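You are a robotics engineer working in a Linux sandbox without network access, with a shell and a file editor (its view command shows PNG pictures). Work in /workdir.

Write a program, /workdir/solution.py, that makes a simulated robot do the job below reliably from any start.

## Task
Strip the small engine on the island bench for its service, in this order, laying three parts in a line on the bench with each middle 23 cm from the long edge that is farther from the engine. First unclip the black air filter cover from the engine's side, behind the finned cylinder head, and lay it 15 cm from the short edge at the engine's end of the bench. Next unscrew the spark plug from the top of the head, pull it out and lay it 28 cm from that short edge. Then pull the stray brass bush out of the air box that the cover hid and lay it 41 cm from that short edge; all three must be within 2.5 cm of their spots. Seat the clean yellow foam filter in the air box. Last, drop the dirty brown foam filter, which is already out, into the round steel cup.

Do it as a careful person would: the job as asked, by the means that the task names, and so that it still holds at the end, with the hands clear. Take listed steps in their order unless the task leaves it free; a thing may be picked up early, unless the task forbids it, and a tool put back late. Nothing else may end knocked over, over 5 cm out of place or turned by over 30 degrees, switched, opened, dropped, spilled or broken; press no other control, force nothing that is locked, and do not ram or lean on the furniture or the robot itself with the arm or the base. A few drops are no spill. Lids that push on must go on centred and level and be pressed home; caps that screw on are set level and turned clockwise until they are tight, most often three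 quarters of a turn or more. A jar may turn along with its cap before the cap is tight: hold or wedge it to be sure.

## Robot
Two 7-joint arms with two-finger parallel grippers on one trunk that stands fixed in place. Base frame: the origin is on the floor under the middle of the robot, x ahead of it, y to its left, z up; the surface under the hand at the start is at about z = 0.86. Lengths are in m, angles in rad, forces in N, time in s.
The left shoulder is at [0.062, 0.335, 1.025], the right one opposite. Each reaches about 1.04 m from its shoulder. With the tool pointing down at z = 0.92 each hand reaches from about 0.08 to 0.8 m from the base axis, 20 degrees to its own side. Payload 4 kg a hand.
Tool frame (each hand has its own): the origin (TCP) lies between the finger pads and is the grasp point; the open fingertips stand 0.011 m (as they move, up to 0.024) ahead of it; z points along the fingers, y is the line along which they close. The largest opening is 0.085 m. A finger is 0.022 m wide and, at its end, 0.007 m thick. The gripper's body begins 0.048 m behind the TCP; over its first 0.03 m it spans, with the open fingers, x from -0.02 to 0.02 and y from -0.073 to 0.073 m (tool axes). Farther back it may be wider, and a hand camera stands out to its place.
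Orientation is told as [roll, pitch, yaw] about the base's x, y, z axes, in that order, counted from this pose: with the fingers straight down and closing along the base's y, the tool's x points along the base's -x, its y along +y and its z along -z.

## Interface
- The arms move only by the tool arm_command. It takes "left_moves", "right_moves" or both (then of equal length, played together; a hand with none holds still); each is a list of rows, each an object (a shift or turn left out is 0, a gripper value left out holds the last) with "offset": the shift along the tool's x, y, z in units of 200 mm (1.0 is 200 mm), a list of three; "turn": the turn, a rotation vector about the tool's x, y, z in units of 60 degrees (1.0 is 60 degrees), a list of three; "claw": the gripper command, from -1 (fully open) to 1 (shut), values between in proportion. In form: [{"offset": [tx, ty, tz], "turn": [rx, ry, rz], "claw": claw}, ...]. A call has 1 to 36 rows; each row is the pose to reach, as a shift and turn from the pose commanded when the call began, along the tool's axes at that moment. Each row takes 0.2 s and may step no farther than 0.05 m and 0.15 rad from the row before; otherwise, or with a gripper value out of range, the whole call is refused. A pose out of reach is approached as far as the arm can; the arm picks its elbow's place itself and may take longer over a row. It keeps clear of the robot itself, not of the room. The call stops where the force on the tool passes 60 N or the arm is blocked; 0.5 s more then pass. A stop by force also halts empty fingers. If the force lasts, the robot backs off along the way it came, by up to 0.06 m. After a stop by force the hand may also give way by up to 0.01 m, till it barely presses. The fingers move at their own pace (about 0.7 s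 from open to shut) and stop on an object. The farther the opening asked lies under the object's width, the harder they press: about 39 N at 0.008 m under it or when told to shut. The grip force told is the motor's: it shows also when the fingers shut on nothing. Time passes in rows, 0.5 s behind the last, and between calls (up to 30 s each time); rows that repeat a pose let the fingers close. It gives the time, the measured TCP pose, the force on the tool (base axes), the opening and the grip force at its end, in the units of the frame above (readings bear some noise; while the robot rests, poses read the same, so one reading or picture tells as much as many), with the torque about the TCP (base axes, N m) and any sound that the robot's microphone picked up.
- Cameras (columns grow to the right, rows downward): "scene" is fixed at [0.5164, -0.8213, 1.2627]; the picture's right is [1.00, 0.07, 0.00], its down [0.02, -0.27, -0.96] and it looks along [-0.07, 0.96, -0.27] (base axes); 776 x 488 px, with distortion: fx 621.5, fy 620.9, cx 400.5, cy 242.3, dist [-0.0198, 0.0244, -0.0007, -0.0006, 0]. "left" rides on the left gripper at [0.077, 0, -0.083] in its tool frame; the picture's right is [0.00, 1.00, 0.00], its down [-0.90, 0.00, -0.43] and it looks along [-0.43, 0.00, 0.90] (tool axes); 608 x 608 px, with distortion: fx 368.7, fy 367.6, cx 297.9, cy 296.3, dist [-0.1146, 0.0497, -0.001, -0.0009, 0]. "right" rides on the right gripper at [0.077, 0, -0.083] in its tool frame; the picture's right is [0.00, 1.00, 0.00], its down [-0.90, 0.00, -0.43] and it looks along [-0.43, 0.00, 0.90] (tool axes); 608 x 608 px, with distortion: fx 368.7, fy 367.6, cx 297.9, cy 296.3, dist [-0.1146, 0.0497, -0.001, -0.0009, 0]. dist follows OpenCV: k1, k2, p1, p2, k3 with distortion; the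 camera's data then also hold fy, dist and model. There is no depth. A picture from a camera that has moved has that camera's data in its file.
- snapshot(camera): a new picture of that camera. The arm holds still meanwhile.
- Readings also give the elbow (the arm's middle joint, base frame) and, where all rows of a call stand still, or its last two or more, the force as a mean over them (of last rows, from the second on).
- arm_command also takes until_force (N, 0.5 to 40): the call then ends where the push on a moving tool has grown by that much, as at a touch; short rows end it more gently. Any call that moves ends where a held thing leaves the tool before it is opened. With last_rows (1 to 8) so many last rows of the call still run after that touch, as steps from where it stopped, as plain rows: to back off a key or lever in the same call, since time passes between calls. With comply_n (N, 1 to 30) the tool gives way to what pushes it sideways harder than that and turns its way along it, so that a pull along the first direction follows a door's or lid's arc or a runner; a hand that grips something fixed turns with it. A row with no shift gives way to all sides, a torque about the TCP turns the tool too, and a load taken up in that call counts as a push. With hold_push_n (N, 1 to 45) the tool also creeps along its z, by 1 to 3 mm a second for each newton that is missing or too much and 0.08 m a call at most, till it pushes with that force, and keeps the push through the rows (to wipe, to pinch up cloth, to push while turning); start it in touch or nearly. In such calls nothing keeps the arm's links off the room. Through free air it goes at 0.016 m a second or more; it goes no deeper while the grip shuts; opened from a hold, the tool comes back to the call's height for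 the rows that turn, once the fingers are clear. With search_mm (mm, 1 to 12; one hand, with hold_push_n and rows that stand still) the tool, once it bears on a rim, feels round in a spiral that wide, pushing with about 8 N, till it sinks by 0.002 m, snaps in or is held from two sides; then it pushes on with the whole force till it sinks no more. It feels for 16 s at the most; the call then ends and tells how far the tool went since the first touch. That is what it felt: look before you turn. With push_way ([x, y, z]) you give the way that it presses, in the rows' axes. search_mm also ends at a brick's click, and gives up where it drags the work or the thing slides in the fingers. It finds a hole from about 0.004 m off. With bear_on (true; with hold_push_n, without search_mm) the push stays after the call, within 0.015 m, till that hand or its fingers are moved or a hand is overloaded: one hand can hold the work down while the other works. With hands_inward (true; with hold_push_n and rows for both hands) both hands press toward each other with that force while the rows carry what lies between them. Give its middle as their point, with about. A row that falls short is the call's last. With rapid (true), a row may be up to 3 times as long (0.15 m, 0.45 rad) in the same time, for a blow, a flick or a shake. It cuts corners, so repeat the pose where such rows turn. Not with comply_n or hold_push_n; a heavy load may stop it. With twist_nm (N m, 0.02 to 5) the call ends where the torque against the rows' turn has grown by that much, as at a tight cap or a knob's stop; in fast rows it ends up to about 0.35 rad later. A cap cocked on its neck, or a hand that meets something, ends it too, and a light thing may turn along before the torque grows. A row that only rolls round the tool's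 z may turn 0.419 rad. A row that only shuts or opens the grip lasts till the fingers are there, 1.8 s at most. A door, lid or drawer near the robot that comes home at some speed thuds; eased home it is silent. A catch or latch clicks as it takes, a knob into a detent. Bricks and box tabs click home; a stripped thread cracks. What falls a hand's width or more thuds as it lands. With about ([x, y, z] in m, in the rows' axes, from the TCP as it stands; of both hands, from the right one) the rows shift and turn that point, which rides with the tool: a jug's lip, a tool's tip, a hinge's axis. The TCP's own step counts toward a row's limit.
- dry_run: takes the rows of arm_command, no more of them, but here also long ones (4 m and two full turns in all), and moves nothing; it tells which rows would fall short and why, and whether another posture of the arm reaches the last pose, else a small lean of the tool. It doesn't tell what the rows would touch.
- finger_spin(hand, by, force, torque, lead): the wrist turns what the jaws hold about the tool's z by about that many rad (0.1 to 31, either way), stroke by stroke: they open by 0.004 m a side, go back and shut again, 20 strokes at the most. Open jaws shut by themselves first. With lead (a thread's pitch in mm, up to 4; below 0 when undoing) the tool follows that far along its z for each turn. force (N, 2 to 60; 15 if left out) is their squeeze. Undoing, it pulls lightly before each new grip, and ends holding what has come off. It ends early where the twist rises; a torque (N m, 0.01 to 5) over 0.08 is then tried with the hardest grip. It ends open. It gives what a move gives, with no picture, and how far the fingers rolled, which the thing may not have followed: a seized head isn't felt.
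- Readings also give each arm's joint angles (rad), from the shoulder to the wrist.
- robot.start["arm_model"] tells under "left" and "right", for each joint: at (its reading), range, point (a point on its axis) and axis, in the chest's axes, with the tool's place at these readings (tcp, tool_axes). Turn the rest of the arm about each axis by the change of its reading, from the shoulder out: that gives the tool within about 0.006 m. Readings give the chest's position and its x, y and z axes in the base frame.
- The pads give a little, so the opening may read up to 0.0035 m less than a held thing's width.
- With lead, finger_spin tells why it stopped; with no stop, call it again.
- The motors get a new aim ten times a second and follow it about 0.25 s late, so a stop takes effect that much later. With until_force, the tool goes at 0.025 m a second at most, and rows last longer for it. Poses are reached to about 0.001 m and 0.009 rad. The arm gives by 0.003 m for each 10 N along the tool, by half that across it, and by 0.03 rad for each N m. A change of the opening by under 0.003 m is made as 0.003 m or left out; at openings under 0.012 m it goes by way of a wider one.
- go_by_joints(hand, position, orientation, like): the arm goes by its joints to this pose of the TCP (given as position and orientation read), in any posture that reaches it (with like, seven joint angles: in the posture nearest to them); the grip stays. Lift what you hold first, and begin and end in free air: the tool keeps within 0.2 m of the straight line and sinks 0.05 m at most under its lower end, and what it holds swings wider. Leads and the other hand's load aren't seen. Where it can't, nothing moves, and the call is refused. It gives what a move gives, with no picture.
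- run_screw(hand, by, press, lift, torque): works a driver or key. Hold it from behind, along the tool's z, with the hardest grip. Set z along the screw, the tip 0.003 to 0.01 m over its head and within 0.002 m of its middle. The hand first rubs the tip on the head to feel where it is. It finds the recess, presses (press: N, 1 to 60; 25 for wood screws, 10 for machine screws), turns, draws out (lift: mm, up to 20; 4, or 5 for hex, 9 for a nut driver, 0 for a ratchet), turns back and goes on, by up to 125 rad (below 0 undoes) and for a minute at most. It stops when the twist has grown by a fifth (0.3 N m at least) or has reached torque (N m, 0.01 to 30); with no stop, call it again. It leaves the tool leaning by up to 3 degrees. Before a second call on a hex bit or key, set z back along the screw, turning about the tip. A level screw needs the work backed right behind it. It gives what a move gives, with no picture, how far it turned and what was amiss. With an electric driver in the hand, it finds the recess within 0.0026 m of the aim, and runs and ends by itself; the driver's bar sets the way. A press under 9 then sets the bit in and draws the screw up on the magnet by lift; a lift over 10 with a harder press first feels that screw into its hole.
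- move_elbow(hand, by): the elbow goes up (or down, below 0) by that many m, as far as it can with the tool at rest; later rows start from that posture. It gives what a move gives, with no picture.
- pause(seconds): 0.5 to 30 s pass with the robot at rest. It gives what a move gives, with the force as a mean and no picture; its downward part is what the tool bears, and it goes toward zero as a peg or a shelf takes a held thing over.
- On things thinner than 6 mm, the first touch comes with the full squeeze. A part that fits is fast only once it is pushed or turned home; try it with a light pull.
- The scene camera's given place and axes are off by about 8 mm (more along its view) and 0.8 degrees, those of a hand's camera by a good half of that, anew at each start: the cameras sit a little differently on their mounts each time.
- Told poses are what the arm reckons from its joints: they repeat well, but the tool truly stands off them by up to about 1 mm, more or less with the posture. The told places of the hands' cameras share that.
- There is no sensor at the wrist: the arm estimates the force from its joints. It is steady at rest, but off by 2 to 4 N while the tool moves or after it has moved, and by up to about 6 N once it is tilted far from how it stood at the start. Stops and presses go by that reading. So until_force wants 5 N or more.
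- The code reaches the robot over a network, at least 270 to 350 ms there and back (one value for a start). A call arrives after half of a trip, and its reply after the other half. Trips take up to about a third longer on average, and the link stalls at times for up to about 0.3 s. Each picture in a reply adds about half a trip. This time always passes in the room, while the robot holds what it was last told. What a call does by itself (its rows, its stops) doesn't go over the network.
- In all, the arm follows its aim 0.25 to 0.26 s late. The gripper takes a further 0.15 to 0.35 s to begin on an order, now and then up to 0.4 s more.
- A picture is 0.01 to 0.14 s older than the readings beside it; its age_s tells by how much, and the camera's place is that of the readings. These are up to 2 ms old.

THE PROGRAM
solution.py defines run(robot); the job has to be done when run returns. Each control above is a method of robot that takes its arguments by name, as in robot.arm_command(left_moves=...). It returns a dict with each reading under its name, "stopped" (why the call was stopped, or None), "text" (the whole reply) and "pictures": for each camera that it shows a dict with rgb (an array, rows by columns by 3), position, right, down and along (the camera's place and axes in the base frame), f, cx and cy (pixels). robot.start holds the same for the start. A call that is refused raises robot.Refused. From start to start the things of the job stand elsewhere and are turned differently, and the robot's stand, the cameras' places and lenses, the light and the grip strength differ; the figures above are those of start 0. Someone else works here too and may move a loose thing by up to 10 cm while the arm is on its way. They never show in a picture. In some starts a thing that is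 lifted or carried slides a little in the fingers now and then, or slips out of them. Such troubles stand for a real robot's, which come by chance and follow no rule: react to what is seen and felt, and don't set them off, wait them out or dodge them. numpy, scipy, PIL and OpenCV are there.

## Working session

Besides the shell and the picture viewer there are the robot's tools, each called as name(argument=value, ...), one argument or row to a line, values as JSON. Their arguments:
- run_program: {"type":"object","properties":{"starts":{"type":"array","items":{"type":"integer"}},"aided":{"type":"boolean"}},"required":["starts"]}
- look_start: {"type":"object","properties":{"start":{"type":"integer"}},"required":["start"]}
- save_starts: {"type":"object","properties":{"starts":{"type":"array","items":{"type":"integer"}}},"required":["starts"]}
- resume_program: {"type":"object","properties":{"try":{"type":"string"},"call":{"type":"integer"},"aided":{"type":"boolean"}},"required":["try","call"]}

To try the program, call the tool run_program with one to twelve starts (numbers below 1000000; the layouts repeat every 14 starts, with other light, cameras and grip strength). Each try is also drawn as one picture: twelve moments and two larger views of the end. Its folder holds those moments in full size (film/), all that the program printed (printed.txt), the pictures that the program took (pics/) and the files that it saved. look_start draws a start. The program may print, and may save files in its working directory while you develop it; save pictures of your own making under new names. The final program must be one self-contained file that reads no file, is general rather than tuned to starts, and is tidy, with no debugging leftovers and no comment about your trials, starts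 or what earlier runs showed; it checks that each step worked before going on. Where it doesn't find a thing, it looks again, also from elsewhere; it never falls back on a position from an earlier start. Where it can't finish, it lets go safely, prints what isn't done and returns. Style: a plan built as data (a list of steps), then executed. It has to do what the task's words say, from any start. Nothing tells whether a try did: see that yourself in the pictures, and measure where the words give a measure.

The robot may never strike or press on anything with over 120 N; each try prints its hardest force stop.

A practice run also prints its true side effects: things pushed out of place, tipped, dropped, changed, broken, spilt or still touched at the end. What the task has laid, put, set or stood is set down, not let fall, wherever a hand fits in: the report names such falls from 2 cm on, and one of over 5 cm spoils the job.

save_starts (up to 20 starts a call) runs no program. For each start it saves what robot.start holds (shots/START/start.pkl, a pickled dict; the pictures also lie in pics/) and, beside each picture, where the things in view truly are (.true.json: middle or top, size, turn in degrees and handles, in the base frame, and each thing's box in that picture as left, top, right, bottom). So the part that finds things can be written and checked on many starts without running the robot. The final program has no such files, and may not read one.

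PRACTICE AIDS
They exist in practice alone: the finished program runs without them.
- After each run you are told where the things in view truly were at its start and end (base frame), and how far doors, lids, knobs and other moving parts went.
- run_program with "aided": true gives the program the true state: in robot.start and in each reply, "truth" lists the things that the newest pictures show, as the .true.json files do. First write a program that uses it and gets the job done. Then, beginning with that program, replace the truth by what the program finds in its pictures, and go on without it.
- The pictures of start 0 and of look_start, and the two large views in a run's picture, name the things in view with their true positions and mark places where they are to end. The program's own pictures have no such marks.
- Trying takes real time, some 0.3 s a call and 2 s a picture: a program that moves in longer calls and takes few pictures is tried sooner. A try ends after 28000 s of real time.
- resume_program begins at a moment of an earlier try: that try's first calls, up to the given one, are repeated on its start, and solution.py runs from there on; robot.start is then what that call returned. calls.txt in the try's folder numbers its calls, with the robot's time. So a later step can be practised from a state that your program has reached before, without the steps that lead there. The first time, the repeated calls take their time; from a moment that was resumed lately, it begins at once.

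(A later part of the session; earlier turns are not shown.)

run_program(
  starts=[1,2,3,4],
  aided=true,
)

```text
start 1: the program ran to its end; ended at 265 s after 123 calls; force stops 0; side effects: steel cup was pushed out of place; steel cup is still touched; old filter is still touched; picture: runs/005_start1/film.png
truly, at the start (base frame, m): air filter cover middle [0.58, 0.405, 1.036], turned 0.0 degrees; island bench top top [1.05, 0.17, 0.86], turned 0.0 degrees; sooty spark plug middle [0.47, 0.37, 1.067], turned 0.0 degrees; new foam air filter middle [0.37, 0.15, 0.872]; engine air box top [0.58, 0.405, 0.989], turned 0.0 degrees; dirty foam air filter middle [0.77, -0.1, 0.872]; steel parts cup middle [0.659, -0.179, 0.885], turned 75.0 degrees; back left head bolt middle [0.426, 0.414, 1.051], turned to 240.0 degrees (shut 0.0, open 240.0); back right head bolt middle [0.514, 0.414, 1.051], turned to 240.0 degrees (shut 0.0, open 240.0); front left head bolt middle [0.426, 0.326, 1.051], turned to 150.0 degrees (shut 0.0, open 240.0); engine flywheel middle [0.378, 0.37, 0.937], turned to 0.0 degrees (shut 0.0, open 360.0)
truly, at the end (base frame, m): air filter cover middle [0.4, 0.0, 0.876], turned 0.0 degrees; sooty spark plug middle [0.534, 0.002, 0.87], turned 54.0 degrees; bronze bush middle [0.661, -0.001, 0.866], turned 151.0 degrees; new foam air filter middle [0.582, 0.406, 1.001]; engine air box top [0.58, 0.405, 0.989], turned 0.0 degrees; dirty foam air filter middle [0.659, -0.182, 1.09]; steel parts cup middle [0.659, -0.181, 1.078], turned 75.0 degrees; back left head bolt middle [0.426, 0.414, 1.051], turned to 240.0 degrees (shut 0.0, open 240.0); back right head bolt middle [0.514, 0.414, 1.051], turned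 to 240.0 degrees (shut 0.0, open 240.0); front right head bolt middle [0.514, 0.326, 1.051], turned to 150.0 degrees (shut 0.0, open 240.0); engine flywheel middle [0.378, 0.37, 0.937], turned to 0.0 degrees (shut 0.0, open 360.0); oil filler cap middle [0.558, 0.315, 0.991], turned 0.0 degrees; nut bin middle [0.29, 0.27, 0.88], turned -180.0 degrees; combination wrench middle [0.621, 0.14, 0.864], turned 0.0 degrees; hex bar with a burr middle [0.88, 0.06, 0.865], turned -180.0 degrees; long rusty bolt middle [0.883, 0.115, 0.868], turned 180.0 degrees
truly, parts that move: back left head bolt turns from 0 (shut) to 240 (open) degrees: 240 at the start, 240 to 240 on the way, 240 at the end; back right head bolt turns from 0 (shut) to 240 (open) degrees: 240 at the start, 240 to 240 on the way, 240 at the end; front left head bolt turns from 0 (shut) to 240 (open) degrees: 150 at the start, 150 to 150 on the way, 150 at the end; engine flywheel turns from 0 (shut) to 360 (open) degrees: 0 at the start, 0 to 0 on the way, 0 at the end; front right head bolt turns from 0 (shut) to 240 (open) degrees: 150 at the start, 150 to 150 on the way, 150 at the end; front left wheel nut turns from 0 (shut) to 240 (open) degrees: 150 at the start, 150 to 150 on the way, 150 at the end; back left wheel nut turns from 0 (shut) to 240 (open) degrees: 240 at the start, 240 to 240 on the way, 240 at the end; front right wheel nut turns from 0 (shut) to 240 (open) degrees: 240 at the start, 240 to 240 on the way, 240 at the end
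el [0.3858, -0.1761, 1.242] []
grip t 249.3 p [0.7699, -0.1002, 0.8866] o [-0.002, 0.279, 3.14] F [-0.9, 1.2, 0.0] T [-0.15, -0.08, -0.07] gap 0.0476 4.9 q [0.456, 1.021, 0.328, 0.764, -0.215, 1.117, -0.251] el [0.3849, -0.1772, 1.2429] []
 t 250.8 p [0.7699, -0.1009, 0.9685] o [0.0, 0.276, 3.14] F [-0.6, -0.3, -1.5] T [0.06, -0.16, 0.07] gap 0.0472 3.6 q [0.431, 0.991, 0.33, 0.555, -0.202, 1.351, -0.269] el [0.383, -0.1879, 1.2529] []
36_dirty_up {'name': 'dirty foam air filter', 'centre': [0.771, -0.1, 0.95], 'corners': [[0.741, -0.131, 0.942], [0.8, -0.13, 0.942], [0.801, -0.071, 0.942], [0.741, -0.07, 0.942]], 'top_z': 0.964}
 t 253.2 p [0.61, -0.1909, 1.0009] o [0.002, 0.286, -2.892] F [-0.4, -1.1, -2.0] T [0.15, -0.16, 0.01] gap 0.0472 3.2 q [0.422, 0.456, 0.271, 1.468, -0.162, 0.951, 0.131] el [0.2321, -0.2592, 1.4019] []
37_cup0 {'name': 'steel parts cup', 'centre': [0.659, -0.179, 0.885], 'yaw': 75.0, 'tilt': 0, 'foot_top_z': [0.86, 0.91]}
 t 255.0 p [0.6597, -0.1788, 0.959] o [0.002, 0.279, -2.894] F [-1.2, -0.7, -1.2] T [0.2, -0.16, -0.02] gap 0.0472 3.6 q [0.391, 0.609, 0.253, 1.342, -0.192, 0.93, 0.14] el [0.2861, -0.2429, 1.369] []
38_cup1 {'name': 'steel parts cup', 'centre': [0.659, -0.179, 0.885], 'yaw': 75.0, 'tilt': 0, 'foot_top_z': [0.86, 0.91]}
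 t 258.3 p [0.6586, -0.1784, 0.9094] o [0.002, 0.281, -2.894] F [-1.3, -1.0, -2.2] T [0.13, -0.15, 0.05] gap 0.0472 3.6 q [0.382, 0.658, 0.232, 1.424, -0.208, 0.799, 0.155] el [0.3021, -0.239, 1.3572] []
grip t 259.9 p [0.6585, -0.1785, 0.9088] o [0.002, 0.281, -2.885] F [-1.2, -0.6, -2.8] T [0.06, -0.13, -0.04] gap 0.0696 0.1 q [0.379, 0.658, 0.229, 1.428, -0.208, 0.796, 0.166] el [0.3018, -0.24, 1.357] []
39_cup2 {'name': 'dirty foam air filter', 'centre': [0.658, -0.181, 0.899], 'corners': [[0.637, -0.218, 0.906], [0.696, -0.201, 0.899], [0.679, -0.145, 0.892], [0.621, -0.161, 0.891]], 'top_z': 0.913}
 t 261.9 p [0.6586, -0.1796, 1.0006] o [0.002, 0.279, -2.885] F [-0.8, 0.4, -1.7] T [0.05, 0.02, -0.02] gap 0.0696 0.0 q [0.398, 0.576, 0.274, 1.265, -0.192, 1.042, 0.143] el [0.275, -0.2457, 1.3771] []
40_cup3 {'name': 'dirty foam air filter', 'centre': [0.659, -0.183, 0.991], 'corners': [[0.637, -0.219, 0.997], [0.697, -0.202, 0.99], [0.68, -0.146, 0.984], [0.621, -0.162, 0.983]], 'top_z': 1.005}
 t 263.9 p [0.659, -0.1794, 1.1002] o [0.002, 0.279, -2.885] F [-1.5, -0.5, -3.6] T [0.19, -0.2, -0.08] gap 0.0696 0.1 q [0.38, 0.546, 0.278, 0.993, -0.171, 1.34, 0.11] el [0.2661, -0.2531, 1.383] []

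start 2: the program ran to its end; ended at 254 s after 122 calls; force stops 0; side effects: steel cup was pushed out of place; steel cup is still touched; old filter is still touched; picture: runs/005_start2/film.png
truly, at the start (base frame, m): air filter cover middle [0.63, 0.355, 1.036], turned 0.0 degrees; island bench top top [1.1, 0.12, 0.86], turned 0.0 degrees; sooty spark plug middle [0.52, 0.32, 1.067], turned 0.0 degrees; new foam air filter middle [0.42, 0.1, 0.872]; engine air box top [0.63, 0.355, 0.989], turned 0.0 degrees; dirty foam air filter middle [0.82, -0.15, 0.872]; steel parts cup middle [0.44, -0.175, 0.885], turned 78.0 degrees; back left head bolt middle [0.476, 0.364, 1.051], turned to 240.0 degrees (shut 0.0, open 240.0); back right head bolt middle [0.564, 0.364, 1.051], turned to 240.0 degrees (shut 0.0, open 240.0); front left head bolt middle [0.476, 0.276, 1.051], turned to 150.0 degrees (shut 0.0, open 240.0)
truly, at the end (base frame, m): air filter cover middle [0.451, -0.051, 0.876], turned 0.0 degrees; sooty spark plug middle [0.585, -0.047, 0.87], turned 53.0 degrees; bronze bush middle [0.71, -0.049, 0.866], turned 149.0 degrees; new foam air filter middle [0.629, 0.356, 1.001]; engine air box top [0.63, 0.355, 0.989], turned 0.0 degrees; dirty foam air filter middle [0.441, -0.179, 1.088]; steel parts cup middle [0.441, -0.177, 1.076], turned 79.0 degrees; back left head bolt middle [0.476, 0.364, 1.051], turned to 240.0 degrees (shut 0.0, open 240.0); front left head bolt middle [0.476, 0.276, 1.051], turned to 150.0 degrees (shut 0.0, open 240.0); back right head bolt middle [0.564, 0.364, 1.051], turned to 240.0 degrees (shut 0.0, open 240.0); engine flywheel middle [0.428, 0.32, 0.937], turned to 0.0 degrees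 (shut 0.0, open 360.0); front right head bolt middle [0.564, 0.276, 1.051], turned to 150.0 degrees (shut 0.0, open 240.0); oil filler cap middle [0.608, 0.265, 0.991], turned 0.0 degrees; nut bin middle [0.34, 0.22, 0.88], turned -180.0 degrees; combination wrench middle [0.671, 0.09, 0.864], turned 0.0 degrees
truly, parts that move: back left head bolt turns from 0 (shut) to 240 (open) degrees: 240 at the start, 240 to 240 on the way, 240 at the end; back right head bolt turns from 0 (shut) to 240 (open) degrees: 240 at the start, 240 to 240 on the way, 240 at the end; front left head bolt turns from 0 (shut) to 240 (open) degrees: 150 at the start, 150 to 150 on the way, 150 at the end; front right head bolt turns from 0 (shut) to 240 (open) degrees: 150 at the start, 150 to 150 on the way, 150 at the end; engine flywheel turns from 0 (shut) to 360 (open) degrees: 0 at the start, 0 to 0 on the way, 0 at the end; front left wheel nut turns from 0 (shut) to 240 (open) degrees: 150 at the start, 150 to 150 on the way, 150 at the end; back left wheel nut turns from 0 (shut) to 240 (open) degrees: 240 at the start, 240 to 240 on the way, 240 at the end; front right wheel nut turns from 0 (shut) to 240 (open) degrees: 240 at the start, 240 to 240 on the way, 240 at the end
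59, -0.063, 0.986, -0.236] el [0.405, -0.221, 1.24] []
grip t 238.4 p [0.819, -0.15, 0.887] o [-0.005, 0.382, -3.142] F [-0.3, -0.3, 4.0] T [-0.03, 0.06, 0.01] gap 0.0476 3.8 q [0.323, 1.03, 0.169, 0.761, -0.063, 0.986, -0.236] el [0.404, -0.221, 1.2412] []
 t 239.9 p [0.8202, -0.1508, 0.9679] o [-0.005, 0.381, -3.142] F [-0.9, -1.2, 0.8] T [0.05, -0.1, 0.13] gap 0.0473 3.4 q [0.309, 1.002, 0.169, 0.557, -0.061, 1.218, -0.232] el [0.4, -0.2269, 1.25] []
36_dirty_up {'name': 'dirty foam air filter', 'centre': [0.822, -0.15, 0.95], 'corners': [[0.792, -0.181, 0.942], [0.852, -0.181, 0.942], [0.852, -0.12, 0.941], [0.793, -0.12, 0.941]], 'top_z': 0.963}
 t 243.6 p [0.3936, -0.1947, 1.0016] o [0.002, 0.302, -2.74] F [0.9, -1.7, 0.2] T [0.18, 0.15, 0.09] gap 0.0473 3.2 q [0.417, -0.023, 0.04, 2.086, -0.007, 0.777, 0.028] el [0.0541, -0.3389, 1.445] []
37_cup0 {'name': 'steel parts cup', 'centre': [0.44, -0.175, 0.885], 'yaw': 78.0, 'tilt': 0, 'foot_top_z': [0.86, 0.91]}
 t 245.3 p [0.4404, -0.1746, 0.9582] o [0.002, 0.295, -2.74] F [-1.9, -2.1, 0.4] T [0.01, -0.22, 0.19] gap 0.0473 3.1 q [0.415, 0.159, 0.038, 2.044, -0.019, 0.644, 0.038] el [0.124, -0.3079, 1.44] []
38_cup1 {'name': 'steel parts cup', 'centre': [0.44, -0.175, 0.885], 'yaw': 78.0, 'tilt': 0, 'foot_top_z': [0.86, 0.91]}
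 t 248.5 p [0.4403, -0.1749, 0.9107] o [0.002, 0.3, -2.742] F [-0.3, 0.1, 0.7] T [-0.15, 0.07, 0.05] gap 0.0473 2.7 q [0.407, 0.243, 0.031, 2.133, -0.03, 0.466, 0.049] el [0.155, -0.295, 1.4331] []
grip t 250.1 p [0.4402, -0.1749, 0.9104] o [0.002, 0.299, -2.742] F [-0.4, -0.3, -1.0] T [-0.07, 0.1, 0.07] gap 0.0699 0.1 q [0.407, 0.244, 0.031, 2.133, -0.03, 0.466, 0.049] el [0.1559, -0.295, 1.4331] []
39_cup2 {'name': 'dirty foam air filter', 'centre': [0.44, -0.178, 0.899], 'corners': [[0.424, -0.218, 0.901], [0.481, -0.192, 0.905], [0.456, -0.139, 0.901], [0.399, -0.164, 0.894]], 'top_z': 0.915}
 t 252.0 p [0.4398, -0.1756, 1.0006] o [0.002, 0.3, -2.74] F [-0.1, -0.7, -1.1] T [-0.01, 0.18, -0.05] gap 0.0699 0.1 q [0.408, 0.096, 0.033, 1.962, -0.012, 0.782, 0.031] el [0.099, -0.3188, 1.444] []
40_cup3 {'name': 'dirty foam air filter', 'centre': [0.44, -0.179, 0.989], 'corners': [[0.424, -0.219, 0.99], [0.481, -0.193, 0.994], [0.456, -0.14, 0.992], [0.399, -0.165, 0.985]], 'top_z': 1.006}
 t 253.9 p [0.4406, -0.1747, 1.1] o [0.0, 0.3, -2.742] F [0.1, -0.3, -1.3] T [-0.15, 0.13, -0.01] gap 0.0699 0.1 q [0.407, 0.021, 0.028, 1.709, -0.007, 1.112, 0.021] el [0.07, -0.3311, 1.4451] []

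start 3: the program ran to its end; ended at 243 s after 153 calls; force stops 0; side effects: steel cup was pushed out of place; steel cup is still touched; picture: runs/005_start3/film.png
truly, at the start (base frame, m): air filter cover middle [0.53, 0.305, 1.036], turned 0.0 degrees; island bench top top [1.0, 0.07, 0.86], turned 0.0 degrees; sooty spark plug middle [0.42, 0.27, 1.067], turned 0.0 degrees; new foam air filter middle [0.32, 0.05, 0.872]; engine air box top [0.53, 0.305, 0.989], turned 0.0 degrees; dirty foam air filter middle [0.72, -0.2, 0.872]; steel parts cup middle [0.378, -0.23, 0.885], turned -115.0 degrees; front left head bolt middle [0.376, 0.226, 1.051], turned to 150.0 degrees (shut 0.0, open 240.0); back left head bolt middle [0.376, 0.314, 1.051], turned to 240.0 degrees (shut 0.0, open 240.0); front right head bolt middle [0.464, 0.226, 1.051], turned to 150.0 degrees (shut 0.0, open 240.0); back right head bolt middle [0.464, 0.314, 1.051], turned to 240.0 degrees (shut 0.0, open 240.0); engine flywheel middle [0.328, 0.27, 0.937], turned to 0.0 degrees (shut 0.0, open 360.0); oil filler cap middle [0.508, 0.215, 0.991], turned 0.0 degrees; nut bin middle [0.24, 0.17, 0.88], turned 180.0 degrees; hex nut middle [0.24, 0.205, 0.868], turned 180.0 degrees; hex nut middle [0.24, 0.172, 0.868], turned -160.0 degrees
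truly, at the end (base frame, m): air filter cover middle [0.35, -0.1, 0.876], turned 0.0 degrees; sooty spark plug middle [0.484, -0.094, 0.87], turned -134.0 degrees; bronze bush middle [0.61, -0.1, 0.866], turned 141.0 degrees; new foam air filter middle [0.531, 0.306, 1.001]; engine air box top [0.53, 0.305, 0.989], turned 0.0 degrees; dirty foam air filter middle [0.378, -0.229, 1.066]; steel parts cup middle [0.379, -0.229, 1.076], turned -115.0 degrees; back left head bolt middle [0.376, 0.314, 1.051], turned to 240.0 degrees (shut 0.0, open 240.0); back right head bolt middle [0.464, 0.314, 1.051], turned to 240.0 degrees (shut 0.0, open 240.0); front left head bolt middle [0.376, 0.226, 1.051], turned to 150.0 degrees (shut 0.0, open 240.0); front right head bolt middle [0.464, 0.226, 1.051], turned to 150.0 degrees (shut 0.0, open 240.0); engine flywheel middle [0.328, 0.27, 0.937], turned to 0.0 degrees (shut 0.0, open 360.0); oil filler cap middle [0.508, 0.215, 0.991], turned 0.0 degrees; combination wrench middle [0.571, 0.04, 0.864], turned 0.0 degrees; combination wrench middle [0.579, 0.095, 0.865], turned 180.0 degrees
truly, parts that move: front left head bolt turns from 0 (shut) to 240 (open) degrees: 150 at the start, 150 to 150 on the way, 150 at the end; back left head bolt turns from 0 (shut) to 240 (open) degrees: 240 at the start, 240 to 240 on the way, 240 at the end; front right head bolt turns from 0 (shut) to 240 (open) degrees: 150 at the start, 150 to 150 on the way, 150 at the end; back right head bolt turns from 0 (shut) to 240 (open) degrees: 240 at the start, 240 to 240 on the way, 240 at the end; engine flywheel turns from 0 (shut) to 360 (open) degrees: 0 at the start, 0 to 0 on the way, 0 at the end; front left wheel nut turns from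 0 (shut) to 240 (open) degrees: 150 at the start, 150 to 150 on the way, 150 at the end; back left wheel nut turns from 0 (shut) to 240 (open) degrees: 240 at the start, 240 to 240 on the way, 240 at the end; front right wheel nut turns from 0 (shut) to 240 (open) degrees: 240 at the start, 240 to 240 on the way, 240 at the end
.21, -0.133] el [0.3881, -0.246, 1.275] []
grip t 226.2 p [0.7199, -0.2002, 0.8883] o [0.002, 0.108, -3.138] F [1.5, -1.3, 3.6] T [0.26, 0.25, -0.08] gap 0.0444 4.5 q [0.267, 0.927, 0.168, 0.909, -0.12, 1.208, -0.133] el [0.387, -0.2459, 1.2771] []
 t 228.4 p [0.72, -0.1999, 0.9674] o [0.003, 0.107, -3.138] F [0.4, -0.8, 2.3] T [0.02, 0.23, 0.01] gap 0.044 3.4 q [0.258, 0.888, 0.169, 0.731, -0.113, 1.424, -0.145] el [0.3781, -0.2521, 1.2892] []
40_dirty_up {'name': 'dirty foam air filter', 'centre': [0.721, -0.199, 0.946], 'corners': [[0.692, -0.23, 0.938], [0.75, -0.229, 0.939], [0.75, -0.169, 0.939], [0.692, -0.169, 0.939]], 'top_z': 0.96}
 t 231.9 p [0.3315, -0.2444, 1.0014] o [-0.003, 0.096, -2.82] F [0.0, -0.4, 1.6] T [-0.04, 0.04, -0.07] gap 0.044 2.5 q [0.38, -0.072, 0.08, 2.086, 0.002, 1.03, 0.021] el [0.035, -0.3461, 1.445] []
41_cup0 {'name': 'steel parts cup', 'centre': [0.378, -0.23, 0.885], 'yaw': -115.0, 'tilt': 0, 'foot_top_z': [0.86, 0.91]}
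 t 233.8 p [0.3779, -0.2311, 0.9597] o [-0.003, 0.093, -2.822] F [-2.3, -0.6, 1.9] T [-0.13, -0.22, 0.02] gap 0.044 3.4 q [0.372, 0.101, 0.087, 2.061, -0.019, 0.887, 0.045] el [0.102, -0.3187, 1.443] []
42_cup1 {'name': 'steel parts cup', 'centre': [0.378, -0.23, 0.885], 'yaw': -115.0, 'tilt': 0, 'foot_top_z': [0.86, 0.91]}
 t 237.2 p [0.3781, -0.2299, 0.9102] o [-0.004, 0.097, -2.822] F [0.0, -1.9, 0.3] T [0.26, 0.08, 0.06] gap 0.044 2.9 q [0.365, 0.185, 0.08, 2.161, -0.033, 0.698, 0.058] el [0.1349, -0.3069, 1.4381] []
grip t 238.6 p [0.3781, -0.2299, 0.91] o [-0.004, 0.097, -2.822] F [-0.1, -2.2, -1.3] T [0.34, 0.1, 0.05] gap 0.07 0.0 q [0.365, 0.187, 0.08, 2.161, -0.033, 0.696, 0.058] el [0.1349, -0.3069, 1.4381] []
43_cup2 {'name': 'dirty foam air filter', 'centre': [0.378, -0.229, 0.876], 'corners': [[0.358, -0.267, 0.877], [0.417, -0.247, 0.878], [0.399, -0.191, 0.878], [0.339, -0.211, 0.877]], 'top_z': 0.889}
 t 240.7 p [0.3776, -0.2297, 1.0] o [-0.003, 0.101, -2.821] F [-0.7, 1.0, -0.5] T [-0.24, 0.0, -0.06] gap 0.07 0.1 q [0.37, 0.044, 0.075, 1.979, -0.01, 1.019, 0.031] el [0.0791, -0.328, 1.4452] []
44_cup3 {'name': 'dirty foam air filter', 'centre': [0.378, -0.229, 0.966], 'corners': [[0.357, -0.267, 0.966], [0.417, -0.247, 0.968], [0.398, -0.191, 0.968], [0.338, -0.211, 0.966]], 'top_z': 0.978}
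 t 242.6 p [0.3786, -0.2291, 1.1] o [-0.003, 0.101, -2.822] F [1.4, -0.8, -0.2] T [-0.02, 0.26, -0.04] gap 0.07 0.0 q [0.368, -0.024, 0.07, 1.714, -0.003, 1.351, 0.021] el [0.0532, -0.3381, 1.445] []

start 4: the program ran to its end; ended at 230 s after 153 calls; force stops 0; side effects: steel cup was pushed out of place; steel cup is still touched; old filter is still touched; picture: runs/005_start4/film.png
truly, at the start (base frame, m): air filter cover middle [0.53, 0.355, 1.036], turned 0.0 degrees; island bench top top [1.0, 0.12, 0.86], turned 0.0 degrees; sooty spark plug middle [0.42, 0.32, 1.067], turned 0.0 degrees; new foam air filter middle [0.32, 0.1, 0.872]; engine air box top [0.53, 0.355, 0.989], turned 0.0 degrees; dirty foam air filter middle [0.72, -0.15, 0.872]; steel parts cup middle [0.437, -0.22, 0.885], turned 146.0 degrees; front left head bolt middle [0.376, 0.276, 1.051], turned to 150.0 degrees (shut 0.0, open 240.0); front right head bolt middle [0.464, 0.276, 1.051], turned to 150.0 degrees (shut 0.0, open 240.0); back left head bolt middle [0.376, 0.364, 1.051], turned to 240.0 degrees (shut 0.0, open 240.0); back right head bolt middle [0.464, 0.364, 1.051], turned to 240.0 degrees (shut 0.0, open 240.0); oil filler cap middle [0.508, 0.265, 0.991], turned 0.0 degrees; engine flywheel middle [0.328, 0.32, 0.937], turned to 0.0 degrees (shut 0.0, open 360.0); nut bin middle [0.24, 0.22, 0.88], turned 180.0 degrees; hex nut middle [0.24, 0.189, 0.868], turned -140.0 degrees; hex nut middle [0.24, 0.222, 0.868], turned -160.0 degrees
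truly, at the end (base frame, m): air filter cover middle [0.351, -0.05, 0.876], turned 0.0 degrees; island bench top top [1.0, 0.12, 0.86], turned 0.0 degrees; sooty spark plug middle [0.485, -0.046, 0.87], turned -134.0 degrees; bronze bush middle [0.61, -0.05, 0.866], turned 145.0 degrees; new foam air filter middle [0.53, 0.355, 1.001]; engine air box top [0.53, 0.355, 0.989], turned 0.0 degrees; dirty foam air filter middle [0.437, -0.218, 1.082]; steel parts cup middle [0.438, -0.218, 1.076], turned 146.0 degrees; back left head bolt middle [0.376, 0.364, 1.051], turned to 240.0 degrees (shut 0.0, open 240.0); back right head bolt middle [0.464, 0.364, 1.051], turned to 240.0 degrees (shut 0.0, open 240.0); front left head bolt middle [0.376, 0.276, 1.051], turned to 150.0 degrees (shut 0.0, open 240.0); front right head bolt middle [0.464, 0.276, 1.051], turned to 150.0 degrees (shut 0.0, open 240.0); engine flywheel middle [0.328, 0.32, 0.937], turned to 0.0 degrees (shut 0.0, open 360.0); oil filler cap middle [0.508, 0.265, 0.991], turned 0.0 degrees; combination wrench middle [0.571, 0.09, 0.864], turned 0.0 degrees; hex nut middle [0.24, 0.255, 0.868], turned 180.0 degrees
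truly, parts that move: front left head bolt turns from 0 (shut) to 240 (open) degrees: 150 at the start, 150 to 150 on the way, 150 at the end; front right head bolt turns from 0 (shut) to 240 (open) degrees: 150 at the start, 150 to 150 on the way, 150 at the end; back left head bolt turns from 0 (shut) to 240 (open) degrees: 240 at the start, 240 to 240 on the way, 240 at the end; back right head bolt turns from 0 (shut) to 240 (open) degrees: 240 at the start, 240 to 240 on the way, 240 at the end; engine flywheel turns from 0 (shut) to 360 (open) degrees: 0 at the start, 0 to 0 on the way, 0 at the end; front left wheel nut turns from 0 (shut) to 240 (open) degrees: 150 at the start, 150 to 150 on the way, 150 at the end; back left wheel nut turns from 0 (shut) to 240 (open) degrees: 240 at the start, 240 to 240 on the way, 240 at the end; grease gun lever turns from 0 (shut) to 14 (open) degrees: -0 at the start, -0 to -0 on the way, -0 at the end
 1.248, -0.223] el [0.39, -0.222, 1.2629] []
grip t 215.0 p [0.7194, -0.1502, 0.8866] o [0.002, 0.096, -3.138] F [0.6, 1.2, 3.3] T [-0.2, -0.18, -0.14] gap 0.0465 4.4 q [0.328, 0.972, 0.147, 0.817, -0.099, 1.265, -0.222] el [0.391, -0.223, 1.2611] []
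 t 216.4 p [0.719, -0.1507, 0.9691] o [0.0, 0.098, -3.14] F [0.4, -0.1, 0.3] T [-0.01, 0.06, 0.0] gap 0.0459 3.8 q [0.318, 0.937, 0.148, 0.625, -0.096, 1.489, -0.23] el [0.384, -0.229, 1.2729] []
40_dirty_up {'name': 'dirty foam air filter', 'centre': [0.72, -0.15, 0.952], 'corners': [[0.691, -0.18, 0.954], [0.75, -0.179, 0.953], [0.75, -0.121, 0.954], [0.691, -0.121, 0.955]], 'top_z': 0.965}
 t 219.4 p [0.3896, -0.2348, 0.9993] o [0.004, 0.101, -2.843] F [1.9, 1.0, 0.7] T [-0.17, 0.12, -0.11] gap 0.0459 3.4 q [0.361, 0.066, 0.087, 1.957, -0.005, 1.016, 0.026] el [0.0889, -0.3251, 1.4452] []
41_cup0 {'name': 'steel parts cup', 'centre': [0.437, -0.22, 0.885], 'yaw': 146.0, 'tilt': 0, 'foot_top_z': [0.86, 0.91]}
 t 221.3 p [0.4374, -0.2192, 0.9594] o [0.0, 0.099, -2.845] F [-0.4, 0.5, 0.5] T [-0.12, -0.12, -0.1] gap 0.0459 3.8 q [0.351, 0.229, 0.086, 1.904, -0.028, 0.911, 0.045] el [0.1519, -0.3019, 1.4351] []
42_cup1 {'name': 'steel parts cup', 'centre': [0.437, -0.22, 0.885], 'yaw': 146.0, 'tilt': 0, 'foot_top_z': [0.86, 0.91]}
 t 224.5 p [0.437, -0.2199, 0.9104] o [0.0, 0.101, -2.845] F [1.4, 0.3, 2.9] T [-0.21, 0.25, 0.11] gap 0.0459 4.3 q [0.342, 0.302, 0.079, 1.993, -0.038, 0.749, 0.056] el [0.1801, -0.293, 1.426] []
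grip t 225.8 p [0.4368, -0.2199, 0.9099] o [0.0, 0.099, -2.845] F [1.2, 0.6, 1.4] T [-0.19, 0.16, 0.01] gap 0.0697 0.1 q [0.342, 0.302, 0.079, 1.993, -0.038, 0.747, 0.056] el [0.1801, -0.293, 1.426] []
43_cup2 {'name': 'dirty foam air filter', 'centre': [0.437, -0.218, 0.892], 'corners': [[0.416, -0.256, 0.887], [0.475, -0.237, 0.894], [0.458, -0.181, 0.891], [0.399, -0.199, 0.894]], 'top_z': 0.907}
 t 227.6 p [0.4363, -0.2204, 1.0013] o [0.0, 0.101, -2.844] F [0.6, 0.9, -2.6] T [-0.3, 0.08, -0.22] gap 0.0697 0.1 q [0.346, 0.175, 0.08, 1.822, -0.019, 1.044, 0.038] el [0.131, -0.3099, 1.4389] []
44_cup3 {'name': 'dirty foam air filter', 'centre': [0.436, -0.218, 0.983], 'corners': [[0.415, -0.256, 0.978], [0.474, -0.239, 0.975], [0.458, -0.181, 0.981], [0.398, -0.199, 0.985]], 'top_z': 0.999}
 t 229.4 p [0.4371, -0.2198, 1.0997] o [0.0, 0.101, -2.844] F [-0.5, 0.7, -1.5] T [-0.14, -0.29, -0.04] gap 0.0697 0.0 q [0.346, 0.115, 0.075, 1.567, -0.012, 1.358, 0.028] el [0.1081, -0.3188, 1.4429] []
```

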